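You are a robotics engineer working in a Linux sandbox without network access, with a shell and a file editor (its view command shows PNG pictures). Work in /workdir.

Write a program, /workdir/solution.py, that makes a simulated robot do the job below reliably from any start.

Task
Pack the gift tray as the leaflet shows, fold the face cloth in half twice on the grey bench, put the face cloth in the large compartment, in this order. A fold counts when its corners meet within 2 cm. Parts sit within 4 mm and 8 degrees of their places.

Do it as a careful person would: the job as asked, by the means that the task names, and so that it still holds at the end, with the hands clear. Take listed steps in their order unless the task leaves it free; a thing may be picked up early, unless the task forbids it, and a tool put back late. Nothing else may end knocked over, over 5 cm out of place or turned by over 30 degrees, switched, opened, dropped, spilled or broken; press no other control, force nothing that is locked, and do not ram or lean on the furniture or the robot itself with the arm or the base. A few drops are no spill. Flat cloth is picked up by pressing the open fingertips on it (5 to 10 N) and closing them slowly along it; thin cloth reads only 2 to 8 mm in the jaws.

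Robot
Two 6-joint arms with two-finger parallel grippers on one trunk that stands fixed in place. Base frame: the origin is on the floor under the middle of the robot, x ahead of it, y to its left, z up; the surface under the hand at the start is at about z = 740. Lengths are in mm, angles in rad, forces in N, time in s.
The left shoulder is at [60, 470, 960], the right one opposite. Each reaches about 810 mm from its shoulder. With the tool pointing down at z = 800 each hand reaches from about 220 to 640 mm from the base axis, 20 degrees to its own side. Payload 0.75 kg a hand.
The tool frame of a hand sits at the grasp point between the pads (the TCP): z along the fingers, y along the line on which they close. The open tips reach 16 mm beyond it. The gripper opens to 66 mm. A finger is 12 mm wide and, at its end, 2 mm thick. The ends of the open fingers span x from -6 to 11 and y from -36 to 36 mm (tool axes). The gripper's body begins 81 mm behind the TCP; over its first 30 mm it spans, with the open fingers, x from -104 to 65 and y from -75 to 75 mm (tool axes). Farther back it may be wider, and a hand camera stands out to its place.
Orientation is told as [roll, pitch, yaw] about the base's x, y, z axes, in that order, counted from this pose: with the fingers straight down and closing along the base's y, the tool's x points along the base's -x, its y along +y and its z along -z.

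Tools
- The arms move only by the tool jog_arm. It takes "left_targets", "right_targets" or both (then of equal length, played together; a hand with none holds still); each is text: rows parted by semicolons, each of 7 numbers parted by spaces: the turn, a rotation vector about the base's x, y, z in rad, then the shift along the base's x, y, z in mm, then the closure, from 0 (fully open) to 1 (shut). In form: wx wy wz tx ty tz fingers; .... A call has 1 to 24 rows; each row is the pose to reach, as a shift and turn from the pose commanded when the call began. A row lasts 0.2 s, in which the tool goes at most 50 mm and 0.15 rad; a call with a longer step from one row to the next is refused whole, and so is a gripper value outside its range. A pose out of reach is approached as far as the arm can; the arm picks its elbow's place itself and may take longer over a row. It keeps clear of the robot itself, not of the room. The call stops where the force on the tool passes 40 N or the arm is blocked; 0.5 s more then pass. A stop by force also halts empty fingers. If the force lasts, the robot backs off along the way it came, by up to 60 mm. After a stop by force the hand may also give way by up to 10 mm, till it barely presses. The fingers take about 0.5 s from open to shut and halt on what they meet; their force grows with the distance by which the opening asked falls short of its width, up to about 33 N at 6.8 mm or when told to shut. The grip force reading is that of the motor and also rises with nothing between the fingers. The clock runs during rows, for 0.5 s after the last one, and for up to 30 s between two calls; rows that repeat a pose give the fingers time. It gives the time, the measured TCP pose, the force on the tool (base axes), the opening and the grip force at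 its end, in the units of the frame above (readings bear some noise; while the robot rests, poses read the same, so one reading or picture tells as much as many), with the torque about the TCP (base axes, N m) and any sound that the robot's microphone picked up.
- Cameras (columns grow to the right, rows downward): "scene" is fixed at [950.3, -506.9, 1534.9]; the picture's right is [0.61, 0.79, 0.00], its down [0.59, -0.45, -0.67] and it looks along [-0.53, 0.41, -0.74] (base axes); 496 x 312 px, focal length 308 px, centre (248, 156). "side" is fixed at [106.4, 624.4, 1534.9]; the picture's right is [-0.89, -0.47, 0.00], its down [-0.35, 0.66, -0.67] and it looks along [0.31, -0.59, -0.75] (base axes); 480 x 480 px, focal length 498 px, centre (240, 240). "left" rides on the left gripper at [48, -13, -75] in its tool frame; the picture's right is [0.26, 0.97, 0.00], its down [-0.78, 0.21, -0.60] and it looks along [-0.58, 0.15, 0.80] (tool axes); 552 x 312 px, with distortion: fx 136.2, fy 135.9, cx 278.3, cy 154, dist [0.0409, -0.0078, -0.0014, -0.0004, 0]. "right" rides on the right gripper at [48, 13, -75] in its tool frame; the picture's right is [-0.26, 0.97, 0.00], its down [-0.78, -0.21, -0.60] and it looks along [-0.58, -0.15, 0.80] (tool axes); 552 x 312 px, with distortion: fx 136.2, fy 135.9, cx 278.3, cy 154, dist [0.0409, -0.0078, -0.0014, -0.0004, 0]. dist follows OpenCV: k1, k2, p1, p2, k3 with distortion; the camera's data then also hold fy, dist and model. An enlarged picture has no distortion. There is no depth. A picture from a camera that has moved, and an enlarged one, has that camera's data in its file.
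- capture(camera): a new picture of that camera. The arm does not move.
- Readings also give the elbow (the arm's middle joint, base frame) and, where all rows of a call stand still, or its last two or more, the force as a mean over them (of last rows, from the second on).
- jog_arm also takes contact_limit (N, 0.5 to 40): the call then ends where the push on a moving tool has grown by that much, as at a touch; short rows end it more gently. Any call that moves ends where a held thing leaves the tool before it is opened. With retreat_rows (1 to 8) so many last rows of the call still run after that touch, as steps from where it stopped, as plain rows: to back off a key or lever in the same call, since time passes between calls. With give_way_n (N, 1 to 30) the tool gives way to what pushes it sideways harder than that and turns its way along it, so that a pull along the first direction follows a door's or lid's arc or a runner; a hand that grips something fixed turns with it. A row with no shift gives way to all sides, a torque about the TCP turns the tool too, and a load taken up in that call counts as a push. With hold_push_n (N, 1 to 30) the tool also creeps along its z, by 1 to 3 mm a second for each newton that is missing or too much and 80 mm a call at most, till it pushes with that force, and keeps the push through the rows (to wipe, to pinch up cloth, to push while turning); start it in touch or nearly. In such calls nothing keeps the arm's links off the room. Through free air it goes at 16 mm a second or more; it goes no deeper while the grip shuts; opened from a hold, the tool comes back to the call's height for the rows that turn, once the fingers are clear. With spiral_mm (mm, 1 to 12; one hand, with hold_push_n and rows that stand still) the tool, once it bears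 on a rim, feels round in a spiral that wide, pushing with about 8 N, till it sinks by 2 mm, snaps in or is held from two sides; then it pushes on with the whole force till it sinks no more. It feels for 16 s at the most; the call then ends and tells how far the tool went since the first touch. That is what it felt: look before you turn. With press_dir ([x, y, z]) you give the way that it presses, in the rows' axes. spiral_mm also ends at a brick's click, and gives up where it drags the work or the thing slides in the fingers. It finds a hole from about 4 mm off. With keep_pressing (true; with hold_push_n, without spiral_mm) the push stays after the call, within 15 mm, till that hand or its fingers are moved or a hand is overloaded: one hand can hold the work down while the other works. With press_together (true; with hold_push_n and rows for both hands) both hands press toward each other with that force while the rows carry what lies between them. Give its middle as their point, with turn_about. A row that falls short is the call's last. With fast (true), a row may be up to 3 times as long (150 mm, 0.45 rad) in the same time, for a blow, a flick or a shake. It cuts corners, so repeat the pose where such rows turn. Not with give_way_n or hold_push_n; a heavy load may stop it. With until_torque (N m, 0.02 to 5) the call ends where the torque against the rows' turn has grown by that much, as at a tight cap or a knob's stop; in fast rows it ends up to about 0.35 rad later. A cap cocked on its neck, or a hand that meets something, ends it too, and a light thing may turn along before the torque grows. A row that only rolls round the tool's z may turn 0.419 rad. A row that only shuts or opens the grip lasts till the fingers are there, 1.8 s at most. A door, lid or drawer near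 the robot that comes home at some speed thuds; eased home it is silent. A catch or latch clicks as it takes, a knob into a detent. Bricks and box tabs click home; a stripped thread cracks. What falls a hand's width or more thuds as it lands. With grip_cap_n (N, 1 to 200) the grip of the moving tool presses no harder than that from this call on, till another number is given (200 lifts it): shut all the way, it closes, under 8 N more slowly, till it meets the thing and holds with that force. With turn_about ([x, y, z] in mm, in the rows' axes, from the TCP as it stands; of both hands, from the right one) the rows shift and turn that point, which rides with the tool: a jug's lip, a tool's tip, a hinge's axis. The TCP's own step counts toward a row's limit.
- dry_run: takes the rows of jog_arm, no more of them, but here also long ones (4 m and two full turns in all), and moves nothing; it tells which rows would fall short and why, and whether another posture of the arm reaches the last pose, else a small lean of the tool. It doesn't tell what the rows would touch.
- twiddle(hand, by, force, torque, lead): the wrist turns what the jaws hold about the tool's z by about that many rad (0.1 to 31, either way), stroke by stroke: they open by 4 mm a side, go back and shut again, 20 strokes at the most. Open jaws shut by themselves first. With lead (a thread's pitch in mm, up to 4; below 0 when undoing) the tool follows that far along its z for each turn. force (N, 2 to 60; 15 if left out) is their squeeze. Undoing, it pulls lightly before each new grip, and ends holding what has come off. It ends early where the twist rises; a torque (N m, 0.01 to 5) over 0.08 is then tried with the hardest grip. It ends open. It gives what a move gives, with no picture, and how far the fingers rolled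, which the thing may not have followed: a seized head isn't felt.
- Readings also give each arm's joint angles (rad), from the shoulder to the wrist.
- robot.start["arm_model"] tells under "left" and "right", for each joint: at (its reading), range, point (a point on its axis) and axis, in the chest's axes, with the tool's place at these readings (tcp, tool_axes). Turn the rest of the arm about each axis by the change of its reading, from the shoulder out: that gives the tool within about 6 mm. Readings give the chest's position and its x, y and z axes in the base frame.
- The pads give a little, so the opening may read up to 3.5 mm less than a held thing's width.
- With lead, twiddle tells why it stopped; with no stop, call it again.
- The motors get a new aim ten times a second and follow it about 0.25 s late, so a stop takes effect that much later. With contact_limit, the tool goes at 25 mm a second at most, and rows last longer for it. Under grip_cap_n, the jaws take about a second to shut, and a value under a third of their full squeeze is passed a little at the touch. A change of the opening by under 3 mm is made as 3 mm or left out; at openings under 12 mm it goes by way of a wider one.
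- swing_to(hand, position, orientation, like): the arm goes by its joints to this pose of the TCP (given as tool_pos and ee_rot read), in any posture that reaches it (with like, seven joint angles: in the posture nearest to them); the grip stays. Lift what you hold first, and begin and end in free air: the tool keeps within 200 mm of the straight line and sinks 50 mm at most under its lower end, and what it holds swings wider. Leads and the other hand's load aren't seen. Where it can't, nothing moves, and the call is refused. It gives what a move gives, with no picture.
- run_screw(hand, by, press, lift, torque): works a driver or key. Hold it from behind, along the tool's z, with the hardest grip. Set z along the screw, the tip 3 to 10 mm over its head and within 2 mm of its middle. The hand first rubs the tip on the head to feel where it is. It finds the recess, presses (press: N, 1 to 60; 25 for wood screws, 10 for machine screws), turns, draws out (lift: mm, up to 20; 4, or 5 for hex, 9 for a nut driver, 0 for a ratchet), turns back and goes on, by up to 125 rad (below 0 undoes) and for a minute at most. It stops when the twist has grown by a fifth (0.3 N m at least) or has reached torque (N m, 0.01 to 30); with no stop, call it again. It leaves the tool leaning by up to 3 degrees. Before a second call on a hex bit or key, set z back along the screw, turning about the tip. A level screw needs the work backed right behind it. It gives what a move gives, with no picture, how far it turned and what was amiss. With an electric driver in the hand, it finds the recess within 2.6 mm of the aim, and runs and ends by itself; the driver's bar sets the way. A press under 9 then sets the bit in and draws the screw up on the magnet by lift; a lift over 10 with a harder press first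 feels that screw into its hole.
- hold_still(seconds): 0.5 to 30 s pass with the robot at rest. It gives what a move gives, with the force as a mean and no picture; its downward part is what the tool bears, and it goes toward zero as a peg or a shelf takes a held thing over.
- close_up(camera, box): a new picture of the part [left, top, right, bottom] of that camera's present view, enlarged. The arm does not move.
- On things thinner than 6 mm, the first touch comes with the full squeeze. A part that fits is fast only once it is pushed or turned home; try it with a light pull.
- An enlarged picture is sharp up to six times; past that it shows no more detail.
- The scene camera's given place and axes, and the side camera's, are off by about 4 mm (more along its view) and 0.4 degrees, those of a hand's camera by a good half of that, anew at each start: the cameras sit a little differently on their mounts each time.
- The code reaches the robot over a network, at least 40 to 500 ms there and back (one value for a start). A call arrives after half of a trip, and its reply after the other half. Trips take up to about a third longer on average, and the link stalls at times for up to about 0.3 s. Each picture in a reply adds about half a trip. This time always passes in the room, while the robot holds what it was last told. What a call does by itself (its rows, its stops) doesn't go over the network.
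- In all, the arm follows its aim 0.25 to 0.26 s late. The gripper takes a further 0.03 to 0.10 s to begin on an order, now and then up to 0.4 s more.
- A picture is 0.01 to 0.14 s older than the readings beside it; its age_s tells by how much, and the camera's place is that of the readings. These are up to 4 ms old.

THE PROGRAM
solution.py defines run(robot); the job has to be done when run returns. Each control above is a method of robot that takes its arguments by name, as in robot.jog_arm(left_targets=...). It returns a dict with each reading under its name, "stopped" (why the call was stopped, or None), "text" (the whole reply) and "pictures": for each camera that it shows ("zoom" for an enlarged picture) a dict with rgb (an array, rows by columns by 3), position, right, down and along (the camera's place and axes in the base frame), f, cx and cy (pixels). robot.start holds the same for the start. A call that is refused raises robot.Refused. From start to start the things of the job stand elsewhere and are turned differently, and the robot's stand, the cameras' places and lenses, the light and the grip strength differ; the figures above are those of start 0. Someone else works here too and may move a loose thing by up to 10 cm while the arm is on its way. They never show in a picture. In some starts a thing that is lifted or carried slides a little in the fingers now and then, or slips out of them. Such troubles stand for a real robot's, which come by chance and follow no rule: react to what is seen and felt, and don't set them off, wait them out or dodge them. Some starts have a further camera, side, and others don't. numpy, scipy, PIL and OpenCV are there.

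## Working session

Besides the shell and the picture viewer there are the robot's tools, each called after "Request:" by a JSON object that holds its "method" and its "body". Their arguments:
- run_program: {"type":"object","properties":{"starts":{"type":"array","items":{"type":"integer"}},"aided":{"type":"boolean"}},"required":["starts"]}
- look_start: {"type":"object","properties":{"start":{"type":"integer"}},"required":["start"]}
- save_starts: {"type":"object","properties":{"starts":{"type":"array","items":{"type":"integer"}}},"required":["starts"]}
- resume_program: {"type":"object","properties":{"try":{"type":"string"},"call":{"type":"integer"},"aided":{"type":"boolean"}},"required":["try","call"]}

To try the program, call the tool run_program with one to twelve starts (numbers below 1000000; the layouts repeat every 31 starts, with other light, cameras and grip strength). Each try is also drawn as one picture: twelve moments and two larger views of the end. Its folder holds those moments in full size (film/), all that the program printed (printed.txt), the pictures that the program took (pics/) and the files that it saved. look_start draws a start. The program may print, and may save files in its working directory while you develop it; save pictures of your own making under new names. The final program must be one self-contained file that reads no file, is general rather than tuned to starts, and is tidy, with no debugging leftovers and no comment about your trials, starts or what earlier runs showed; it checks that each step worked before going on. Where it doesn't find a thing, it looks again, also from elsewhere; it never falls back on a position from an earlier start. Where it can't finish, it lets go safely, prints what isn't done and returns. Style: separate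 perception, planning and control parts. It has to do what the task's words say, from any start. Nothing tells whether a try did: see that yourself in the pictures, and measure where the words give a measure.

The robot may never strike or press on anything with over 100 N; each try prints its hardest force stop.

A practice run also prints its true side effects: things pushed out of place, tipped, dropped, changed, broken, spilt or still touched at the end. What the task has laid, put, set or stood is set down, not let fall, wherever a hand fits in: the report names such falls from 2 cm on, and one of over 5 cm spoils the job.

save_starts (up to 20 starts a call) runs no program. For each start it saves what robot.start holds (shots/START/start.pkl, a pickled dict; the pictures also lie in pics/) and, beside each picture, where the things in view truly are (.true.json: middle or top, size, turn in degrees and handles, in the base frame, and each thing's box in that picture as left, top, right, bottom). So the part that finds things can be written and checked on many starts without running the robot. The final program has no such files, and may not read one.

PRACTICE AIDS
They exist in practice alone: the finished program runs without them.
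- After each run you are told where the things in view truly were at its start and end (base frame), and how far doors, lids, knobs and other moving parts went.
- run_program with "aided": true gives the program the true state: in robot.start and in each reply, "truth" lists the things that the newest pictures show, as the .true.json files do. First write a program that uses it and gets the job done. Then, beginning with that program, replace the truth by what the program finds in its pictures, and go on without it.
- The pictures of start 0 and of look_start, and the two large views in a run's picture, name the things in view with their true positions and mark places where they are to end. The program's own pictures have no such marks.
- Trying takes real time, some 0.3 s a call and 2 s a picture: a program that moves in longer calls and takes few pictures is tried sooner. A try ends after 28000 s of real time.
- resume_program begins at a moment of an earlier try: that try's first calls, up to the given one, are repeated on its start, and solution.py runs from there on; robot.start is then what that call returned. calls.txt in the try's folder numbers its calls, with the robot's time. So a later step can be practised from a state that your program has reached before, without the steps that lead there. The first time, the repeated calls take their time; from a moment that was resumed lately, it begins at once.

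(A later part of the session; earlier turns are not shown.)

```bash
cd /workdir && cat src/f_packing.py src/z_main.py
```

```text
# ========================================================================= the job

class Cell:
    """The robot with its picture of the world, and the skills that both parts of the job use."""

    def __init__(self, robot):
        self.world = World(robot.start)
        self.eyes = Eyes(robot, self.world)
        self.motion = Motion(robot, self.world)
        self.left, self.right = (self.motion.hands[name] for name in HANDS)
        self.tray = Thing(TRAY)

    @property
    def front(self):
        """The least x at which the bench is known to bear."""
        return self.world.outline_points(self.tray)[:, 0].min() - 10

    @property
    def far(self):
        return self.world.outline_points(self.tray)[:, 0].max()

    @property
    def beside(self):
        """The y from which on the bench is clear of the tray."""
        return self.world.outline_points(self.tray)[:, 1].max()

    def go(self, hand, path, **options):
        stopped = self.motion.follow({hand: path}, **options)
        if stopped and "left the tool" not in stopped:
            self.motion.follow({hand: [raised(hand.pose, 40)]})
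        return not stopped

    def travel(self, hand, pose, gap=None):
        """Takes an empty hand to a pose, high enough to pass over everything."""
        here = hand.pose
        path = [pose]
        if norm(pose[:2] - here[:2]) > 60 or abs(pose[3] - here[3]) > 0.5:
            path = [raised(end, max(0.0, TRAVEL_Z - end[2])) for end in (here, pose)] + path
        return self.go(hand, path, gaps={hand: hand.gap if gap is None else gap})

    def rest(self, *hands):
        for hand in hands:
            if norm(hand.pose[:3] - RESTING[hand.name][:3]) > 30 or norm(hand.pose[3:] - RESTING[hand.name][3:]) > 0.15:
                self.travel(hand, RESTING[hand.name])

    def calibrate_cameras(self):
        """Finds how each hand's camera sits on its mount from where the fingertips show."""
        for hand in (self.left, self.right):
            tips = apply(hand.tool, np.vstack(finger_pieces(hand.opening)))
            self.world.update(self.eyes.look(hand.name, tips), [Thing(FINGERS)], 4.5)

    def search(self, things, others=()):
        """Finds the things on the bench, looking from more places until all are clearly seen."""
        found = {thing.shape: [] for thing in things}
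        taken = [self.world.place_of(other)[:2, 3] for other in others if other.base is not None]
        hands = (self.right, self.left) if TRAY in found else (self.left, self.right)
        stations = [(hand, lookouts(hand.name)[k]) for ks in ((0, 1), (2, 3)) for hand in hands for k in ks]
        for number, (hand, pose) in enumerate([*stations[:4], (None, None), *stations[4:]]):
            if hand:
                self.rest(self.left if hand is self.right else self.right)
                self.travel(hand, pose, Hand.WIDEST)
            view = self.eyes.look(hand.name if hand else "scene")
            for shape, best in found.items():
                for sighting in sightings(view, self.world.camera(view), shape, *WORK_AREA):
                    if shape is TRAY or not (self.in_tray(sighting[1]) or any(norm(sighting[1] - p) < 40 for p in taken)):
                        best.append(sighting)
            chosen = choose_sightings(things, found)
            if number % 2 and all(thing in chosen and chosen[thing][0] > CLEAR_SCORE[thing.shape] for thing in things):
                break
        for thing, (_, place, yaw) in chosen.items():
            self.world.lay(thing, place, yaw, 30)
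        missing = [thing.shape.name for thing in things if thing not in chosen]
        if missing:
            raise Trouble("not found: " + ", ".join(missing))

    def in_tray(self, place, margin=10):
        local = apply(inverse(self.world.place_of(self.tray)), np.array([*place, BENCH]))
        return bool((abs(local[:2]) < TRAY.size[:2] / 2 + margin).all())

    def resight(self, hand, thing, radius, others=()):
        """Finds a thing anew near where it was, from where the hand is. Returns the view that shows it, or None."""
        place = self.world.place_of(thing)[:3, 3]
        view = self.eyes.look(hand.name, place + ring(radius + thing.shape.size[0] / 2, 0))
        rivals = [self.world.place_of(other)[:2, 3] for other in [*others, *self.tray.contents]
                  if other.shape.colours == thing.shape.colours]
        found = sightings(view, self.world.camera(view), thing.shape, place[:2] - radius, place[:2] + radius)
        for score, spot, yaw in sorted(found, key=lambda s: norm(s[1] - place[:2]) / 400 - s[0]):
            if any(norm(spot - rival) < 30 for rival in rivals):
                continue
            if (thing is self.tray or not self.in_tray(spot)) and self.world.update_at(view, thing, spot, yaw):
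                return view
            if (thing is not self.tray and (self.in_tray(place[:2], 120) or not self.in_tray(spot))
                    and score > 0.5 and self.world.update_at(view, thing, spot, yaw, level=False)):
                return view
        return None

    def set_down(self, hand, foot):
        """Lowers what a hand holds, whose foot is at that level, till it bears on something, and lets go."""
        self.motion.follow({hand: [raised(hand.pose, BENCH - foot)]}, step=10, contact_limit=9)
        self.motion.set_jaws({hand: Hand.WIDEST}, rows=4)
        self.go(hand, [raised(hand.pose, 60)], step=20)

    def withdraw(self):
        """Sets down whatever the hands still hold, and takes them clear."""
        for hand in (self.right, self.left):
            if hand.gap == 0 and hand.opening > 1.2:
                self.set_down(hand, hand.pose[2] - 6)
            self.rest(hand)

    def look_at_tray(self, x=-40, z=210, yaw=0.0):
        """Measures the tray's place anew from above it. Tells whether it was seen."""
        tray = self.world.place_of(self.tray)
        place = apply(tray, np.array([x, 0, 0]))
        self.travel(self.right, turned_near(make_pose(place, BENCH + z, yaw_of(tray) + yaw), self.right.arm), Hand.WIDEST)
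        return self.resight(self.right, self.tray, 110)

    def survey_tray(self):
        """Finds the tray, and learns the right arm's errors from two views of it."""
        for _ in range(3):
            self.search([self.tray])
            if self.look_at_tray() and self.look_at_tray(-60, 130, np.pi / 2):
                return
        raise Trouble("the tray was not found")


CLEAR_SCORE = {TRAY: 0.6, DISH: 0.6, RACK: 0.8, SOAP: 0.72, LIGHT: 0.86}


def choose_sightings(things, found):
    """Gives each thing its best sighting, no two at one place."""
    chosen = {}
    ranked = sorted(((shape, sighting) for shape, group in found.items() for sighting in group),
                    key=lambda entry: CLEAR_SCORE[entry[0]] - entry[1][0])
    for shape, sighting in ranked:
        waiting = [thing for thing in things if thing.shape is shape and thing not in chosen]
        if waiting and all(norm(sighting[1] - other[1]) > 45 for other in chosen.values()):
            chosen[waiting[0]] = sighting
    return chosen


class Packer:
    """Puts the five parts in the tray."""

    HOLD_DOUBTS = [(1.5, 0.6, 1.2, 0.015, 0.025, 0.012), (2.5, 0.6, 1.5, 0.015, 0.2, 0.012),
                   (7.0, 0.6, 6.0, 0.015, 0.12, 0.012), (16.0, 0.6, 14.0, 0.015, 0.3, 0.012)]
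    SEAT_DOUBTS = [(3.0, 3.0, 2.0, 0.04, 0.04, 0.06), (8.0, 8.0, 6.0, 0.18, 0.18, 0.18)]

    def __init__(self, cell, folder):
        self.cell, self.world, self.eyes, self.motion = cell, cell.world, cell.eyes, cell.motion
        self.folder, self.slides, self.crowded = folder, 0, None
        self.parts = [Thing(shape) for shape in (DISH, RACK, SOAP, LIGHT, LIGHT)]
        self.packed = cell.tray.contents
        self.clutter = self.cloth = np.zeros((0, 2))

    def spots(self, part):
        """Where in the tray the leaflet has the part and, if it is stacked, where the one beneath it is."""
        index = self.parts.index(part)
        spot = np.array([WELLS_X, (0, 0, 0, -WELLS_Y, WELLS_Y)[index]])
        return [spot, self.packed[self.parts[index - 1]][:2, 3]] if part.shape in (RACK, SOAP) else [spot]

    def goal(self, part):
        spots = self.spots(part)
        place = 0.6 * spots[0] + 0.4 * spots[-1]
        return self.world.place_of(self.cell.tray) @ level_frame(*place, SEAT_LEVEL[part.shape], np.pi / 2)

    def others(self, part):
        return [other for other in self.parts if other is not part and other not in self.packed]

    def run(self):
        """Packs the parts that are not in their places, until a look over the tray shows them all there."""
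        for _ in range(3):
            waiting = [part for part in self.parts if part not in self.packed]
            if waiting:
                self.cell.search(waiting)
            for part in waiting:
                if not any(self.pack(part, attempt / 5) for attempt in range(7)):
                    raise Trouble("the %s is not in its place" % part.shape.name)
            if self.review():
                return
        raise Trouble("the parts do not stay in their places")

    def review(self):
        """Looks whether the parts that show from above are still in their places."""
        self.cell.rest(self.cell.left)
        self.cell.look_at_tray(-60, 150, np.pi / 2)
        for part in self.parts[2:]:
            if not self.in_place(part, 1.2):
                print("REVIEW FAILED", part.shape.name)  #D
                self.recover(self.cell.right, part, 1.2)
        return len(self.packed) == len(self.parts)

    def pack(self, part, slack):
        """One attempt to bring the part from where it is to its place; slack widens the limits that it must keep."""
        cell, hand = self.cell, self.cell.right
        if not cell.in_tray(self.world.place_of(part)[:2, 3]):
            self.map_bench(part)
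        costs = {other: self.grasp(other, part)[1] for other in (cell.left, hand)}
        if costs[hand] > max(0.45, costs[cell.left]):
            cell.rest(hand)
            if not (self.take(cell.left, part) and self.relay(part)):
                return self.recover(cell.left, part, slack)
        cell.rest(cell.left)
        verdict = self.in_place(part, slack) if self.take(hand, part) and self.insert(part) else None
        return self.recover(hand, part, slack) if verdict is None else verdict

    def recover(self, hand, part, slack):
        """Looks for a part that is not where it was thought to be. Tells whether it is seen at its place."""
        print("LOST", part.shape.name, hand.pose, hand.opening)  #D
        cell = self.cell
        if self.holds(hand, part):
            cell.set_down(hand, self.world.place_of(part)[2, 3])
        last = self.world.place_of(part)
        self.world.lay(part, last[:2, 3], yaw_of(last), 30)
        self.motion.set_jaws({hand: Hand.WIDEST})
        cell.go(hand, [raised(hand.pose, 40)])
        cell.rest(cell.left if hand is cell.right else cell.right)
        for turned in (0, np.pi / 2):
            cell.travel(hand, viewpoint(hand.arm, last[:2, 3], 180, hand.arm.bearing(last[:2, 3]) + turned))
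            if cell.resight(hand, part, 130, self.others(part)):
                near = norm(self.world.place_of(part)[:2, 3] - self.goal(part)[:2, 3]) < 8
                return bool(near and hand is cell.right and self.in_place(part, slack))
        cell.search([part], self.others(part))
        return False

    def cramped(self, part):
        place = self.world.place_of(part)
        return self.cell.in_tray(place[:2, 3]) or tilt_of(place) > 0.08 or place[2, 3] > BENCH + 4

    def grasp(self, hand, part):
        """The pose in which the hand takes the part, its strain and the gap to come with."""
        shape, place = part.shape, self.world.place_of(part)
        gap = min(shape.size[1] + (10 if self.cramped(part) else 18), Hand.WIDEST)
        if not self.cramped(part):
            return *grasp_pose(hand.arm, shape, place, self.cell.far, hand.pose), gap
        rims = [apply(spot, rim(*other.shape.size)) for other, spot in self.packed.items()]
        obstacles = apply(self.world.place_of(self.cell.tray), np.vstack([TRAY_WALLS, *rims]))
        return *cramped_grasp(hand.arm, shape, place, gap, obstacles), gap

    def map_bench(self, part):
        """Notes what lies between the arms, and what is too tall to carry things over."""
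        self.cell.rest(self.cell.left, self.cell.right)
        views = [self.eyes.look(name) for name in HANDS]
        plan = Plan((WORK_AREA[0][0], -330), (640, 330), 6.0)
        self.cloth = plan.places[covered_bench(self.world, views, plan, ["purple"])]
        clutter = plan.places[covered_bench(self.world, views, plan, ["purple", "pink", "teal", "brown"])]
        own = self.world.place_of(part)[:2, 3]
        self.clutter = np.vstack([clutter[norm(clutter - own) > norm(part.shape.size[:2]) / 2 + 8], self.cloth])

    def clear_cloth(self, hand, part, view):
        """Slides the cloth aside if the view shows it where it would be caught with the part. Tells whether it did."""
        things = [(thing.shape, self.world.place_of(thing)) for thing in (part, self.cell.tray, *self.others(part))]
        spots, depths = cloth_around(view, self.world.camera(view), things[0][1][:2, 3])
        pose, _, gap = self.grasp(hand, part)
        crowded = self.crowded is part
        caught = spots[in_the_way(spots, *things[0], pose, gap, 12 if crowded else 3)]
        print("  cloth beside", len(caught), len(spots))  #D
        if len(caught) < 6 or len(self.cloth) < 100 or self.slides == 6:
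            return False
        self.slides, self.crowded = self.slides + 1, part
        grip = spots[np.argmin(2 * abs(distance_to(*things[0], spots) - 32) + 2 * np.maximum(18 - depths, 0)
                               + norm(spots - caught.mean(axis=0)))]
        self.folder.drag(grip, clearing_slide(self.cloth, things[0], things[1:], self.cell.front), gap=40.0, lift=30.0)
        return True

    def line_up(self, hand, target, measure, within):
        """Brings the hand to a pose that each new picture tells more exactly, coming from above."""
        for attempt in range(7):
            pose = target()
            miss = pose - hand.pose
            print("  line", miss)  #D
            size = max(norm(miss[:2]), abs(miss[2]) / 2, 60 * abs(miss[3]), 30 * norm(miss[4:]))
            if attempt and size < within * (0.9 + attempt / 8):
                break
            if norm(miss[:2]) > 45:
                self.cell.travel(hand, raised(pose, 45))
            if not (self.cell.go(hand, [run_up(hand.arm, pose), pose], step=12) and measure()):
                return False
        return True

    def take(self, hand, part):
        """Grips the part, having looked at it from high and from close above."""
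        shape, world, cell = part.shape, self.world, self.cell
        clearance = shape.size[2] - GRIP_HEIGHT[shape] + 14

        def grasp(above=0.0):
            pose, cost, _ = self.grasp(hand, part)
            if np.isinf(cost):
                raise Trouble("the %s is out of reach" % shape.name)
            return pose + np.r_[above * world.place_of(part)[:3, 2], 0, 0, 0]

        def measure():
            view = self.eyes.look(hand.name, world.outline_points(part))
            return world.update(view, [part], 6) or cell.resight(hand, part, 115, self.others(part))

        cell.travel(hand, drawn_back(grasp(), 115), Hand.WIDEST)
        if not (self.cramped(part) and measure()):
            view = cell.resight(hand, part, 110, self.others(part))
            if not view or self.clear_cloth(hand, part, view):
                return False
        if not self.line_up(hand, lambda: grasp(clearance), measure, 1.9):
            return False
        pose, down = grasp(), -world.place_of(part)[:3, 2]
        self.motion.set_jaws({hand: self.grasp(hand, part)[2]})
        for spare in (5.0, 0.5):
            depth = (pose - hand.pose)[:3] @ down - spare
            if depth > 1.5 and self.motion.sink(hand, depth, 3.0 + spare, down):
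                return False
        print("  down", hand.name, shape.name, pose - hand.pose)  #D
        self.motion.settle({hand: pose}, 3.0, 1)
        self.motion.set_jaws({hand: 0.0})
        print("  shut", pose - hand.pose, hand.opening)  #D
        self.note_held(hand, part)
        return self.holds(hand, part)

    def holds(self, hand, part):
        return part.holder == hand.name and abs(hand.opening - part.shape.size[1] + 1.5) < 5

    def note_held(self, hand, part):
        """Counts the part's place from the tool, whose jaws have centred it."""
        held = inverse(hand.tool) @ self.world.place_of(part)
        across = np.array([0.0, 1.0, 0.0])
        upright = unit(held[:3, 2] * [1, 0, 1])
        held = frame(held[:3, 3] * [1, 0, 1], np.array([np.cross(across, upright), across, upright]).T)
        self.world.put(part, held, [3.0, 0.8, 3.0, 0.02, 0.06, 0.015], hand.name)

    def let_go(self, hand, part):
        """Opens the fingers, a little higher up if something keeps them from it, and draws them back."""
        place, width = self.world.place_of(part), part.shape.size[1]
        for _ in range(3):
            self.motion.set_jaws({hand: min(width + 14, Hand.WIDEST)}, rows=3)
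            if hand.opening > width + 5:
                break
            print("  in: jammed", hand.opening)  #D
            self.motion.set_jaws({hand: 0.0})
            self.cell.go(hand, [raised(hand.pose, 6)])
        self.world.lay(part, place[:2, 3], yaw_of(place), 3.0)
        self.cell.go(hand, [raised(hand.pose, 30), drawn_back(raised(hand.pose, 30), 40)], step=20)

    def held(self, hand, part):
        return inverse(hand.tool) @ self.world.place_of(part)

    def check_hold(self, hand, part, over_tray=False):
        """Measures how the part sits in the fingers, and where the hand is over the tray."""
        if not self.holds(hand, part):
            return False
        world, tray = self.world, self.cell.tray
        points = world.outline_points(part)
        if over_tray:
            points = np.vstack([points, points.mean(axis=0) + ring(85, -10)])
        view = self.eyes.look(hand.name, points)
        world.remeasure(view, [part], self.held(hand, part), self.HOLD_DOUBTS, holder=hand.name)
        if over_tray and not world.update(view, [part, tray], 6, least=0.35):
            print("  tray not seen")  #D
            here = hand.pose
            self.cell.go(hand, [raised(here, 45)], step=15)
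            found = self.cell.resight(hand, tray, 120)
            print("  resight", found)  #D
        return self.holds(hand, part)

    def carry(self, hand, part, end):
        """Lifts the part and carries it low to above the end pose."""
        start = hand.pose
        lift = start[2] - self.world.place_of(part)[2, 3]
        tray = self.world.place_of(self.cell.tray)
        stack = [apply(tray @ place, other.shape.body) for other, place in self.packed.items() if other.shape is SOAP]
        heap = np.c_[self.cloth, np.full(len(self.cloth), BENCH + 58)][::3]
        path = carry_path(start, end, lift, np.vstack([heap, *stack]), part.shape.size[0] / 2 + 12, self.cell.front)
        return self.cell.go(hand, path, step=30)

    def relay(self, part):
        """Sets the part that the left hand holds down where the right hand can take it."""
        cell, hand = self.cell, self.cell.left
        if not (cell.go(hand, [raised(hand.pose, 20)], step=10) and self.check_hold(hand, part)):
            return False
        goal = relay_goal(hand.arm, cell.right.arm, part.shape, self.held(hand, part), self.clutter, cell.front)
        if not (self.carry(hand, part, placing_pose(hand.arm, self.held(hand, part), goal, (0, np.pi)))
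                and self.check_hold(hand, part)):
            return False
        pose = placing_pose(hand.arm, self.held(hand, part), goal, (0, np.pi))
        if not cell.go(hand, [raised(pose, 14)], step=12) or self.motion.sink(hand, hand.pose[2] - pose[2], 3.5):
            return False
        print("relay", goal[:3, 3], pose - hand.pose)  #D
        self.let_go(hand, part)
        return cell.resight(hand, part, 40, self.others(part))

    def insert(self, part):
        """Lowers the part that the right hand holds into its place and lets go.

        Where it meets a rim it is lifted and lowered anew: aside to where it tipped in the fingers, or else on a guess.
        """
        cell, hand = self.cell, self.cell.right
        release = RELEASE_HEIGHT[part.shape]
        hover = SEAT_DEPTH[part.shape] + 6 if SEAT_DEPTH[part.shape] else release
        aside = np.zeros(2)

        def target(above=0.0):
            pose = placing_pose(hand.arm, self.held(hand, part), self.goal(part), (0, np.pi))
            return pose + [*aside, max(above, BENCH + FINGER_FLOOR[part.shape] - pose[2]), 0, 0, 0]

        def measure():
            return self.check_hold(hand, part, over_tray=True)

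        if not (cell.go(hand, [raised(hand.pose, 20)], step=10) and self.check_hold(hand, part)
                and self.carry(hand, part, target()) and measure()):
            return False
        for attempt in range(5):
            if not self.line_up(hand, lambda: target(hover), measure, 1.05):
                return False
            if hover == release:
                break
            upright = self.held(hand, part)[:3, 2]
            touched = self.motion.sink(hand, hand.pose[2] - target(release)[2], 2.0, contact_limit=9 + 2 * attempt)
            self.world.jostled(cell.tray)
            short = hand.pose[2] - target(release)[2] + bool(touched or hand.push > 10)
            print("  in", target(release) - hand.pose, hand.push)  #D
            if part.shape is LIGHT and not self.check_hold(hand, part):
                return False
            if attempt == 4 or (short < 2.5 + attempt / 2 and norm(self.held(hand, part)[:3, 2] - upright) < 0.09):
                break
            if not (cell.go(hand, [raised(hand.pose, 25)], step=12) and measure()):
                return False
            tipped = (hand.tool[:3, :3] @ (self.held(hand, part)[:3, 2] - upright))[:2]
            aside = aside + 1.6 * unit(tipped) if norm(tipped) > 0.07 else 1.4 * (attempt > 0) * heading(2.4 * attempt)
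            print("  in: tipped", tipped, aside)  #D
        self.let_go(hand, part)
        return True

    def sight(self, part):
        """In the tray's frame: where the right hand's camera is, and where a part near its place seems to be from there."""
        world, tray = self.world, self.cell.tray
        view = self.eyes.look("right", self.goal(part)[:3, 3] + ring(100, 0))
        if not world.remeasure(view, [part, tray], self.goal(part), self.SEAT_DOUBTS, 0.52, sunk=SEAT_DEPTH[part.shape]):
            return None
        from_base = inverse(world.place_of(tray))
        return (from_base @ world.camera(view))[:3, 3], from_base @ world.place_of(part)

    def in_place(self, part, slack):
        """Whether two views show the part sitting level in its place; None if they do not show it near there."""
        cell, shape, sights = self.cell, part.shape, []
        self.packed.pop(part, None)
        for pose in inspection_poses(cell.right.arm, shape, self.goal(part)):
            cell.go(cell.right, [pose], gaps={cell.right: Hand.WIDEST})
            sights.append(self.sight(part) or (cell.resight(cell.right, cell.tray, 110) and self.sight(part)))
            if not sights[-1]:
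                return None
        spot, yaw, rises = seating(shape, sights, SEAT_LEVEL[shape])
        print("seated", shape.name, spot - self.spots(part)[0], np.degrees(yaw - np.pi / 2).round(1), "rises", rises, "raw", [(p[:3, 3] - [*self.spots(part)[0], SEAT_LEVEL[shape]]).round(1).tolist() + [tilt_of(p).round(2)] for _, p in sights])  #D
        if (norm(spot - self.spots(part)).max() > slack + (2.4 if shape in (RACK, SOAP) else 3.0)
                or rises.max() > slack + RISE_LIMIT[shape] or (shape is not LIGHT and abs(yaw - np.pi / 2) > 0.11)):
            return False
        self.packed[part] = level_frame(*spot, SEAT_LEVEL[shape], yaw)
        return True


def run(robot):
    cell = Cell(robot)
    folder = Folder(cell)
    packer = Packer(cell, folder)
    steps = [("finding the tray", cell.survey_tray), ("packing the tray", packer.run),
             ("folding the face cloth and laying it in the large compartment", folder.run),
             ("checking the packed parts", packer.run)]
    try:
        cell.calibrate_cameras()
        while steps:
            steps[0][1]()
            steps.pop(0)
    except (Trouble, robot.Refused) as trouble:
        print("Not done: %s (%s)." % ("; ".join(name for name, _ in steps), trouble))
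    cell.withdraw()
```

```bash
cd /workdir && cat src/a_geometry.py src/b_models.py src/c_perception2.py src/d_planning2.py src/e_control.py
```

```text
"""Pack the gift tray, fold the face cloth twice and lay it in the large compartment.

Lengths are in mm and angles in rad. A frame is a 4 x 4 matrix. A pose is the vector
[x, y, z, yaw, lean_x, lean_y] of the fingertips of a tool that points down but for its lean.
"""
import itertools
from collections import namedtuple

import cv2
import numpy as np
from scipy import ndimage
from scipy.spatial import ConvexHull
from scipy.spatial.transform import Rotation

BENCH = 740.0
HANDS = ("left", "right")


class Trouble(Exception):
    """A step that could not be done."""


# ======================================================================== geometry

UP = np.array([0.0, 0.0, 1.0])
TOOL_DOWN = np.diag([-1.0, 1.0, -1.0])
FINGERTIPS = np.array([3.3, 0.0, 16.0])
WRIST = np.array([0.0, 0.0, -200.0])


def turn(vector):
    return cv2.Rodrigues(np.array(vector, float))[0]


def turn_vector(axes):
    return Rotation.from_matrix(axes).as_rotvec()


def nearest_turn(matrix):
    u, _, v = np.linalg.svd(matrix)
    return u @ v


def norm(vector):
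    return np.linalg.norm(vector, axis=-1)


def unit(vector):
    return vector / np.maximum(norm(vector), 1e-9)[..., None]


def cross(first, second):
    """The cross product of vectors in a plane."""
    return first[..., 0] * second[..., 1] - first[..., 1] * second[..., 0]


def wrap(angle, period=2 * np.pi):
    return (angle + period / 2) % period - period / 2


def heading(angle):
    return np.array([np.cos(angle), np.sin(angle)])


def angle_of(vector):
    return np.arctan2(vector[1], vector[0])


def frame(origin, axes=np.eye(3)):
    result = np.eye(4)
    result[:3, :3], result[:3, 3] = axes, origin
    return result


def level_frame(x, y, z, yaw):
    return frame([x, y, z], turn(UP * yaw))


def nudge(change):
    """The frame of a small shift and turn."""
    return frame(change[:3], turn(change[3:6]))


def inverse(rigid):
    return frame(-rigid[:3, :3].T @ rigid[:3, 3], rigid[:3, :3].T)


def apply(rigid, points):
    return points @ rigid[:3, :3].T + rigid[:3, 3]


def yaw_of(rigid):
    return angle_of(rigid[:, 0])


def tilt_of(rigid):
    return np.arccos(np.clip(rigid[2, 2], -1, 1))


def make_pose(place, z, yaw, lean=(0.0, 0.0)):
    return np.array([place[0], place[1], z, yaw, lean[0], lean[1]])


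def raised(pose, by):
    return pose + np.array([0, 0, by, 0, 0, 0])


def tool_frame(pose):
    axes = turn([pose[5], -pose[4], 0]) @ turn(UP * pose[3]) @ TOOL_DOWN
    return frame(pose[:3] - axes @ FINGERTIPS, axes)


def drawn_back(pose, by):
    """The pose moved backward along the fingers."""
    return pose - np.r_[by * tool_frame(pose)[:3, 2], 0, 0, 0]


def wrist_of(pose):
    return apply(tool_frame(pose), WRIST)


def swung(pose, goal):
    """The pose with the goal's place and yaw that is reached from the given one by the wrist alone."""
    result = np.r_[goal[:2], pose[2], goal[3], pose[4:]]
    for _ in range(6):
        miss = wrist_of(result) - wrist_of(pose)
        result += np.r_[0, 0, -miss[2], 0, miss[:2] / norm(FINGERTIPS - WRIST)]
    return result


def pose_of(tool, near_yaw):
    pointing = tool[:3, 2]
    lean = unit(pointing[:2]) * np.arccos(np.clip(-pointing[2], -1, 1))
    yaw = angle_of((turn([-lean[1], lean[0], 0]) @ tool[:3, :3] @ TOOL_DOWN)[:, 0])
    return np.r_[apply(tool, FINGERTIPS), near_yaw + wrap(yaw - near_yaw), lean]


class Arm:
    """Kinematics of one arm."""

    JOINTS = [0, 1, 3, 4, 5, 6]

    def __init__(self, model, chest):
        self.zero = np.array(model["at"])[self.JOINTS]
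        self.points = np.array(model["point"])[self.JOINTS] + chest
        self.axes = unit(np.array(model["axis"])[self.JOINTS])
        self.tool = frame(np.array(model["tcp"]) + chest, nearest_turn(np.array(model["tool_axes"]).T))
        self.shoulder = self.points[1]

    def links(self, joints):
        link = np.eye(4)
        for point, axis, angle in zip(self.points, self.axes, joints - self.zero):
            axes = turn(axis * angle)
            link = link @ frame(point - axes @ point, axes)
            yield link

    def tool_at(self, joints):
        *_, last = self.links(joints)
        return last @ self.tool

    def joints_for(self, target, joints):
        """The joint angles near the given ones that bring the tool nearest to the target."""
        for _ in range(25):
            links = list(self.links(joints))
            tool = links[-1] @ self.tool
            miss = np.r_[target[:3, 3] - tool[:3, 3], 200 * turn_vector(target[:3, :3] @ tool[:3, :3].T)]
            if norm(miss) < 0.02:
                break
            axes = np.array([link[:3, :3] @ axis for link, axis in zip(links, self.axes)])
            points = np.array([apply(link, point) for link, point in zip(links, self.points)])
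            slopes = np.hstack([np.cross(axes, tool[:3, 3] - points), 200 * axes]).T
            step = np.linalg.solve(slopes.T @ slopes + 25 * np.eye(6), slopes.T @ miss)
            joints = joints + step / max(1.0, abs(step).max() / 0.3)
        return joints

    def bearing(self, place):
        return angle_of(np.asarray(place)[:2] - self.shoulder[:2])

    def stretch(self, pose):
        """How far the wrist is from the shoulder in this pose."""
        return norm(wrist_of(pose) - self.shoulder)


# ================================================================= the things' shapes

def block(x, y, z):
    """Corners of the box with these three ranges."""
    return np.array(list(itertools.product(x, y, z)), float)


def ring(radius, z, centre=(0.0, 0.0), count=32):
    return np.array([[*(centre + radius * heading(a)), z] for a in np.arange(count) * 2 * np.pi / count])


def rounded_block(length, width, height, corner, foot, brim):
    """Points of a box on z = 0 whose upright, lower and upper edges are rounded with these radii."""
    centres = itertools.product((corner - length / 2, length / 2 - corner), (corner - width / 2, width / 2 - corner))
    levels = [(z, radius * inset) for rise, inset in ((0, 1), (0.3, 0.3), (1, 0))
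              for z, radius in ((rise * foot, foot), (height - rise * brim, brim))]
    points = np.vstack([ring(corner - inset, z, centre, 16) for centre in centres for z, inset in levels])
    return points[ConvexHull(points).vertices]


def rim(length, width, z, centre=(0.0, 0.0)):
    """Points every few mm round a level rectangle."""
    xs, ys = (middle + np.linspace(-size / 2, size / 2, int(size / 3)) for middle, size in zip(centre, (length, width)))
    return np.vstack([block(xs, ys[[0, -1]], [z]), block(xs[[0, -1]], ys, [z])])


class Shape:
    """Convex pieces, and the mix of log red, green and blue that is higher inside them than around them.

    Steps of that mix outside its span come from shading or from other things.
    """

    def __init__(self, name, size, pieces, contrast, colours=(), hollows=(), span=(-9, 9)):
        self.name, self.size, self.pieces = name, np.array(size, float), pieces
        self.contrast, self.span, self.colours, self.hollows = np.array(contrast), span, colours, hollows

    @property
    def body(self):
        """Points whose hull is what the shape hides."""
        points = np.vstack(self.pieces)
        return np.vstack([points, points * [1, 1, 0]]) if self is LIGHT else points


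def finger_pieces(gap):
    """The ends of both fingers, in the tool's frame."""
    finger = np.array([[-1.6, 0.2, 16], [8.2, 0.2, 16], [-1.6, 2.2, 16], [8.2, 2.2, 16],
                       [-13, 3.3, -16], [14.4, 3.3, -16], [-13, 17.2, -16], [14.4, 17.2, -16]])
    return [(finger + [0, gap / 2, 0]) * [1, side, 1] for side in (1, -1)]


INSERT_TOP, TRAY_FLOOR, WELLS_X, WELLS_Y = 11.5, 4.0, -93.4, 79.3
LARGE_COMPARTMENT, COMPARTMENT_SIZE = np.array([50.0, 0.0, TRAY_FLOOR]), np.array([182.0, 212.0])
INSERT_WINDOW = [block((-141.6, -45.4), (-106.7, 106.7), [z]) for z in (INSERT_TOP, 27)]
TRAY_WALLS = np.vstack([rim(287, 217, 28), rim(100, 217, 28, (WELLS_X, 0))])
TRAY = Shape("gift tray", (290, 220, 28), [block((-145, 145), (-109.6, 109.6), (0, 27))], (1, 0, -1),
             ["brown", "teal", "pink"],
             [block((WELLS_X - 30.3, WELLS_X + 30.3), (-52, 52), [INSERT_TOP]),
              ring(20, INSERT_TOP, (WELLS_X, WELLS_Y)), ring(20, INSERT_TOP, (WELLS_X, -WELLS_Y))], span=(0, 0.36))
DISH = Shape("soap dish", (102, 58, 18), [rounded_block(102, 58, 18, 8.5, 5, 2)], (-1, 1, 0), ["teal"], span=(-0.02, 0.18))
SLAT_PITCH = 19.6
RACK = Shape("slatted rack", (88, 48, 23),
             [block((-44, 44), (16 * side, 24 * side), (0, 16.5)) for side in (1, -1)]
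             + [block((x - 4.8, x + 4.8), (-24, 24), (16.5, 23)) for x in SLAT_PITCH * np.arange(-2, 3)],
             (1, 0, -1), ["brown"])
SOAP = Shape("guest soap", (66, 44, 22), [rounded_block(66, 44, 22, 3.5, 3, 3)], (1.2, -0.7, 0.5), ["pink"])
LIGHT = Shape("tea light", (38, 38, 24), [ring(18.9, 24)], (1, -1, 0), ["pink"])
FINGERS = Shape("fingers", (0, 0, 0), [], (-0.3, -0.3, -0.3))


def distance_to(shape, place, spots):
    """How far places on the bench are from the footprint of a shape."""
    local = (spots - place[:2, 3]) @ place[:2, :2]
    return norm(local) - shape.size[0] / 2 if shape is LIGHT else norm(np.maximum(abs(local) - shape.size[:2] / 2, 0))


class Corner:
    """A square corner of the cloth. The cloth fills the quarter turn that follows yaw; a low flaw marks a clear one."""

    def __init__(self, place, yaw, flaw=0.0):
        self.place, self.yaw, self.flaw = place, yaw, flaw

    def at(self, first, second):
        """The place that lies so far along its first and its second edge."""
        return self.place + first * heading(self.yaw) + second * heading(self.yaw + np.pi / 2)


class ClothOutline:
    """The outline that the cloth has in a view if it lies at the level z: points 1 mm apart, anticlockwise."""

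    def __init__(self, view, camera, centre, radius, z):
        plan = Plan(centre - radius, centre + radius, 1.0)
        mask = (plan.drawn(view, camera, view.coloured(["purple"]), z) > 0.5).astype(np.uint8)
        mask = cv2.morphologyEx(cv2.morphologyEx(mask, cv2.MORPH_CLOSE, plan.disc(5)), cv2.MORPH_OPEN, plan.disc(3))
        self.area = float(mask.sum())
        self.points, self.clear = np.zeros((0, 2)), np.zeros(0, bool)
        if self.area < 600:
            return
        points = ndimage.gaussian_filter1d(plan.outlines(mask)[0][::-1], 1.2, axis=0, mode="wrap")
        lengths = np.r_[0, np.cumsum(norm(np.diff(points, axis=0)))]
        self.points = np.array([np.interp(np.arange(lengths[-1]), lengths, column) for column in points.T]).T
        outward = unit(np.roll(self.points, -3, axis=0) - np.roll(self.points, 3, axis=0))[:, ::-1] * [1, -1]
        beside = np.c_[self.points + 6 * outward, np.full(len(outward), z)]
        level = view.sample((view.log - view.white).mean(axis=2), view.pixels(apply(inverse(camera), beside))[None])[0]
        self.clear = (level > -0.82) & (abs(self.points - centre) < radius - 3).all(axis=1)

    def corners(self, arm=36, bluntness=3.5):
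        """The places where two straight stretches of that length meet squarely, the clearest first."""
        count = len(self.points)
        if count < 3 * arm:
            return []
        lines, flaws = [], 0.0
        for way in (1, -1):
            index = (np.arange(count)[:, None] + way * np.arange(int(1.5 * bluntness) + 1, arm)) % count
            stretch = self.points[index]
            middle = stretch.mean(axis=1)
            along = unit(np.einsum("k,nkc->nc", np.linspace(-1, 1, index.shape[1]), stretch))
            lines.append((middle, along))
            bend = abs(cross(along[:, None], stretch - middle[:, None])).max(axis=1)
            flaws = flaws + (bend / 2.0) ** 2 + 12 * (1 - self.clear[index].mean(axis=1))
        (first_middle, first), (second_middle, second) = lines
        sine = cross(first, second)
        places = first_middle + first * (cross(second_middle - first_middle, second) / np.maximum(sine, 0.1))[:, None]
        skew = np.arctan2(sine, (first * second).sum(axis=1)) - np.pi / 2
        flaws = flaws + (skew / 0.2) ** 2 + (norm(places - self.points) / bluntness) ** 2
        best = np.flatnonzero((flaws < 9) & (flaws == ndimage.minimum_filter1d(flaws, arm, mode="wrap")))
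        return sorted((Corner(places[k], angle_of(first[k]) + skew[k] / 2, flaws[k]) for k in best),
                      key=lambda corner: corner.flaw)

    def edge_at(self, place, outward, length, reach):
        """The place, moved outward or inward on to the outline's stretch of that length around it, if that is seen."""
        offsets = self.points[self.clear] - place
        offsets = offsets[(abs(cross(outward, offsets)) < length / 2) & (abs(offsets @ outward) < reach)] @ outward
        return place + np.median(offsets) * outward if len(offsets) > 12 else place

    def box(self):
        """The corners of the least rectangle round the outline, anticlockwise from the far right one, and its sides."""
        centre, sides, degrees = cv2.minAreaRect(self.points.astype(np.float32))
        yaw = wrap(np.radians(degrees), np.pi / 2)
        sides = np.array(sides if abs(wrap(np.radians(degrees) - yaw, np.pi)) < 1 else sides[::-1])
        corners = [Corner(centre + x * sides[0] / 2 * heading(yaw) + y * sides[1] / 2 * heading(yaw + np.pi / 2),
                          yaw + (k + 1) * np.pi / 2) for k, (x, y) in enumerate(((1, -1), (1, 1), (-1, 1), (-1, -1)))]
        return corners, sides


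CLOTH = 272.0
LAYER = 6.0
SCOOP_LEAN = 0.82
OWN_SIDE = {"left": 1, "right": -1}


def reachable(arm, pose, way=None):
    """The pose, leaned that way, or else away from the shoulder, as far as it takes to reach it."""
    away = np.r_[0, 0, 0, 0, 0.02 * heading(arm.bearing(pose) if way is None else way)]
    while arm.stretch(pose) > REACH and norm(pose[4:]) < 1:
        pose = pose + away
    return turned_near(pose, arm)


def in_the_way(spots, shape, place, pose, gap, margin):
    """Which places lie within a margin of a part, or of where the fingers come down that take it in this pose."""
    x, y, _ = (apply(inverse(tool_frame(pose)), np.c_[spots, np.full(len(spots), pose[2])]) - FINGERTIPS).T
    return (distance_to(shape, place, spots) < margin) | ((abs(x) < 17 + margin) & (abs(y) < gap / 2 + 4 + margin))


def clearing_slide(cloth, crowded, others, front):
    """A short slide that takes the cloth's places off one thing and not on to others; each is a shape and its place."""
    def crowding(shift):
        return sum(weight * (np.maximum(25 - distance_to(*thing, cloth + shift), 0) ** 2).sum()
                   for weight, thing in [(4, crowded)] + [(1, other) for other in others]
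                   ) + (np.maximum(front - cloth[:, 0] - shift[0], 0) ** 2).sum()

    return min((90 * heading(angle) for angle in np.arange(16) * np.pi / 8), key=crowding)


def corner_pair(seen):
    """Of the corners seen from two places, the likeliest two ends of one hem, anticlockwise; or None.

    A corner that lies on the bench shows at the same place from both; the tip of a raised fold does not.
    """
    corners = [Corner(corner.place, corner.yaw, corner.flaw + 4) for corner in seen[0] + seen[1]]
    for first, second in itertools.product(*seen):
        apart = norm(first.place - second.place)
        if apart < 16:
            corners.append(Corner((first.place + second.place) / 2, first.yaw + wrap(second.yaw - first.yaw) / 2,
                                  (first.flaw + second.flaw) / 2 + (apart / 8) ** 2))
    choices = []
    for first, second in itertools.permutations(corners, 2):
        line = second.place - first.place
        bends = abs(wrap(np.array([first.yaw, second.yaw - np.pi / 2]) - angle_of(line)))
        if 140 < norm(line) < CLOTH + 25 and bends.max() < 1.25:
            cost = first.flaw + second.flaw + max(0.0, CLOTH - 25 - norm(line)) / 20 + (bends ** 2).sum()
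            choices.append((cost + abs(wrap(angle_of(line) - np.pi / 2)) / 2, first, second))
    return min(choices, key=lambda choice: choice[0])[1:] if choices else None


def edge_pose(arm, corner, side, inside, back, z, lean):
    """A pose by the left (side 1) or right (side -1) end of a hem that closes along it, the camera beyond it.

    It lies inside from the side edge and back from the hem, and leans inward.
    """
    inward, backward = corner.yaw + np.pi / 2 * np.array([side > 0, side < 0])
    place = corner.place + inside * heading(inward) + back * heading(backward)
    return reachable(arm, make_pose(place, z, backward, lean * heading(inward)))


def hem_pose(arm, ends, side, span, back, height, lean):
    """The pose of the left (side 1) or right (side -1) of two hands that hold a hem so far back from two places."""
    line = unit(ends[1] - ends[0])
    backward = angle_of(line) + np.pi / 2
    place = (ends[0] + ends[1] + side * span * line) / 2 + back * heading(backward)
    return reachable(arm, make_pose(place, BENCH + height, backward, -0.25 * side * line - lean * heading(backward)))


def lies_straight(right, left):
    """Whether these two corners end a hem that lies stretched out across the bench."""
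    line = left.place - right.place
    bends = wrap(np.array([np.pi / 2, right.yaw, left.yaw - np.pi / 2]) - angle_of(line))
    return abs(norm(line) - CLOTH) < 14 and abs(bends).max() < 0.17


def fold_ends(outline, across):
    """The places on the right and the left end of the once folded cloth that lie so far from its fold."""
    corners, sides = outline.box()
    near = heading(corners[0].yaw + np.pi / 2)
    fold = [outline.edge_at(corners[3].at(0, share * sides[1]), near, 80, 20) for share in (0.22, 0.78)]
    way = unit(fold[1] - fold[0])
    middle = np.mean(fold, axis=0) + across * heading(angle_of(way) - np.pi / 2)
    return [outline.edge_at(middle + side * sides[1] / 2 * way, side * way, 50, 25) for side in (-1, 1)]


def scoop_pose(arm, place, inward, inside, gap, z):
    """A pose that leans toward a fold at this place, with the lower fingertip so far inside it and at the level z."""
    middle = place + (inside + gap / 2 * np.cos(SCOOP_LEAN)) * heading(inward)
    return reachable(arm, make_pose(middle, z + gap / 2 * np.sin(SCOOP_LEAN), inward - np.pi / 2,
                                    SCOOP_LEAN * heading(inward)), inward)


def trail_ends(hand, site, number):
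    """Where a hanging cloth first touches the bench, and where the hand ends that draws it out."""
    ways = ([((-40, 330), (30, -30)), ((-80, 130), (190, 90)), ((30, -10), (-20, 350))] if hand == "left"
            else [((-80, 0), (170, -40))])
    return site + np.array(ways[number % len(ways)])


def is_folded(outline, folds):
    """Whether the outline is that of the cloth with all its corners together after so many folds."""
    if outline.area < 6000:
        return False
    sides = outline.box()[1]
    excess = sides - (CLOTH / 2, CLOTH / folds)
    return outline.area > 0.85 * sides.prod() and -10 < excess.min() and (excess < (24 if folds == 1 else 28, 30)).all()


def in_compartment(outline, tray):
    local = apply(inverse(tray), np.c_[outline.points, np.full(len(outline.points), BENCH)]) - LARGE_COMPARTMENT
    return bool((abs(local[:, :2]) < COMPARTMENT_SIZE / 2 + 3).all())


# ========================================================================= control

class Hand:
    """One arm's readings, and what is known of its commands."""

    FRICTION = np.array([4.0, 14.0, 7.5, 5.0, 6.0, 4.0]) / 1000
    SAG = np.array([0.0, 0.0, -22.0, 0.0, 11.0, 0.0]) / 1000
    WIDEST = 66.0

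    def __init__(self, name, world, start):
        self.name, self.world, self.arm = name, world, world.arms[name]
        self.lead, self.pressing = np.zeros(6), None
        self.read(start)
        self.gap = self.opening if self.opening < self.WIDEST - 1 else self.WIDEST

    def read(self, reply):
        self.world.arm_moved(self.name, np.array(reply[self.name + "_joint angles"])[Arm.JOINTS])
        self.opening = self.world.openings[self.name] = reply[self.name + "_opening"]
        self.push = reply[self.name + "_wrist_force"][2]

    @property
    def tool(self):
        return self.world.tool(self.name)

    @property
    def pose(self):
        tool = self.tool
        return pose_of(tool, self.arm.bearing(tool[:3, 3]))

    def command(self):
        """The frame that the motors are thought to aim at."""
        if self.pressing is not None:
            return self.pressing
        return self.arm.tool_at(self.world.joints[self.name] + self.SAG + self.lead)

    def commands_for(self, poses):
        """Frames to command so that the tool passes these poses in spite of the joints' friction."""
        offsets = self.world.joint_offsets(self.name)
        joints = resting = self.world.joints[self.name]
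        for pose in poses:
            joints = self.arm.joints_for(tool_frame(pose), joints + offsets) - offsets
            moving = abs(joints - resting) > 0.0012
            self.lead = np.where(moving, np.sign(joints - resting) * self.FRICTION, self.lead)
            resting = np.where(moving, joints, resting)
            yield self.arm.tool_at(resting + self.SAG + self.lead)


class Motion:
    """Moves the hands along paths of poses."""

    def __init__(self, robot, world):
        self.robot = robot
        self.hands = {name: Hand(name, world, robot.start) for name in HANDS}

    def call(self, tool, **arguments):
        reply = getattr(self.robot, tool)(**arguments)
        for hand in self.hands.values():
            hand.read(reply)
        return reply

    def follow(self, paths, step=36.0, gaps=None, press=False, **options):
        """Takes each hand through its poses, in step with the other. Tells why it stopped, if it did.

        With press, the last pose lies beyond something on which the hand is to bear.
        """
        corners = {hand: np.array([hand.pose, *path]) for hand, path in paths.items()}
        legs = np.max([np.maximum(norm(np.diff(c[:, :3], axis=0)), 290 * norm(np.diff(c[:, 3:], axis=0)))
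                       for c in corners.values()], axis=0)
        times = np.concatenate([k + np.linspace(0, 1, max(1, int(np.ceil(leg / step))) + 1)[1:]
                                for k, leg in enumerate(legs)])
        plans = {}
        for hand, poses in corners.items():
            dense = np.array([np.interp(times, np.arange(len(poses)), column) for column in poses.T]).T
            frames = [hand.command(), *hand.commands_for(dense)]
            gap = (gaps or {}).get(hand, hand.gap)
            plans[hand] = list(zip(frames, np.linspace(hand.gap, gap, len(frames))))
            hand.pressing = frames[-1] if press else None
        return self.play(self.refined(plans), options)

    @staticmethod
    def refined(plans):
        """The plans with rows put in where a step would be too long."""
        result = {hand: plan[:1] for hand, plan in plans.items()}
        for k in range(1, len(next(iter(plans.values())))):
            steps = {hand: row_between(plan[k - 1][0], plan[k][0]) for hand, plan in plans.items()}
            count = int(max(max(norm(s[:3]) / 0.145, norm(s[3:]) / 48) for s in steps.values())) + 1
            for hand, step in steps.items():
                before = plans[hand][k - 1][0]
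                result[hand] += [(frame(before[:3, 3] + step[3:] * share, turn(step[:3] * share) @ before[:3, :3]),
                                  plans[hand][k][1]) for share in np.arange(1, count + 1) / count]
        return result

    def play(self, plans, options):
        rows = len(next(iter(plans.values()))) - 1
        for part in np.array_split(np.arange(1, rows + 1), (rows + 23) // 24):
            targets = {}
            for hand, plan in plans.items():
                targets[hand.name + "_targets"] = ";".join(
                    " ".join("%.4f" % value for value in
                             [*row_between(plan[part[0] - 1][0], plan[k][0]), 1 - plan[k][1] / Hand.WIDEST])
                    for k in part)
                hand.gap = plan[part[-1]][1]
            reply = self.call("jog_arm", **targets, **options)
            stopped = reply["stopped"] or ("out of reach" if "out of reach" in reply["text"] else None)
            if stopped:
                for hand in plans:
                    hand.lead, hand.pressing = np.zeros(6), None
                return stopped
        return None

    def settle(self, targets, within=1.5, tries=2):
        """Corrects a move's sideways miss; a small one with the wrist alone, which sticks least."""
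        for _ in range(tries):
            paths = {}
            for hand, pose in targets.items():
                miss = pose - hand.pose
                if max(norm(miss[:2]), 80 * abs(miss[3])) > within:
                    paths[hand] = [swung(hand.pose, pose) if norm(miss[:2]) < 7 else pose]
            if not paths or self.follow(paths):
                return

    def sink(self, hand, depth, within=1.5, down=-UP, **options):
        """Lowers the hand by a depth. Tells why it stopped, if it did."""
        start, way = hand.pose, np.r_[down, 0, 0, 0]
        stopped = self.follow({hand: [start + depth * way]}, step=7, **options)
        short = depth - (hand.pose - start) @ way
        if not stopped and short > within:
            stopped = self.follow({hand: [start + (depth - 0.35 * short) * way]}, **options)
        return stopped

    def set_jaws(self, gaps, rows=1, **options):
        """Brings the jaws to these gaps while the arms stand still."""
        for count in (rows, 1, 1):
            plans = {hand: [(np.eye(4), value) for value in np.linspace(hand.gap, gap, count + 1)]
                     for hand, gap in gaps.items()}
            if self.play(plans, options) != "out of reach":
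                return

    def wait(self, seconds):
        self.call("hold_still", seconds=seconds)


def row_between(first, second):
    return np.r_[turn_vector(second[:3, :3] @ first[:3, :3].T), second[:3, 3] - first[:3, 3]]
```

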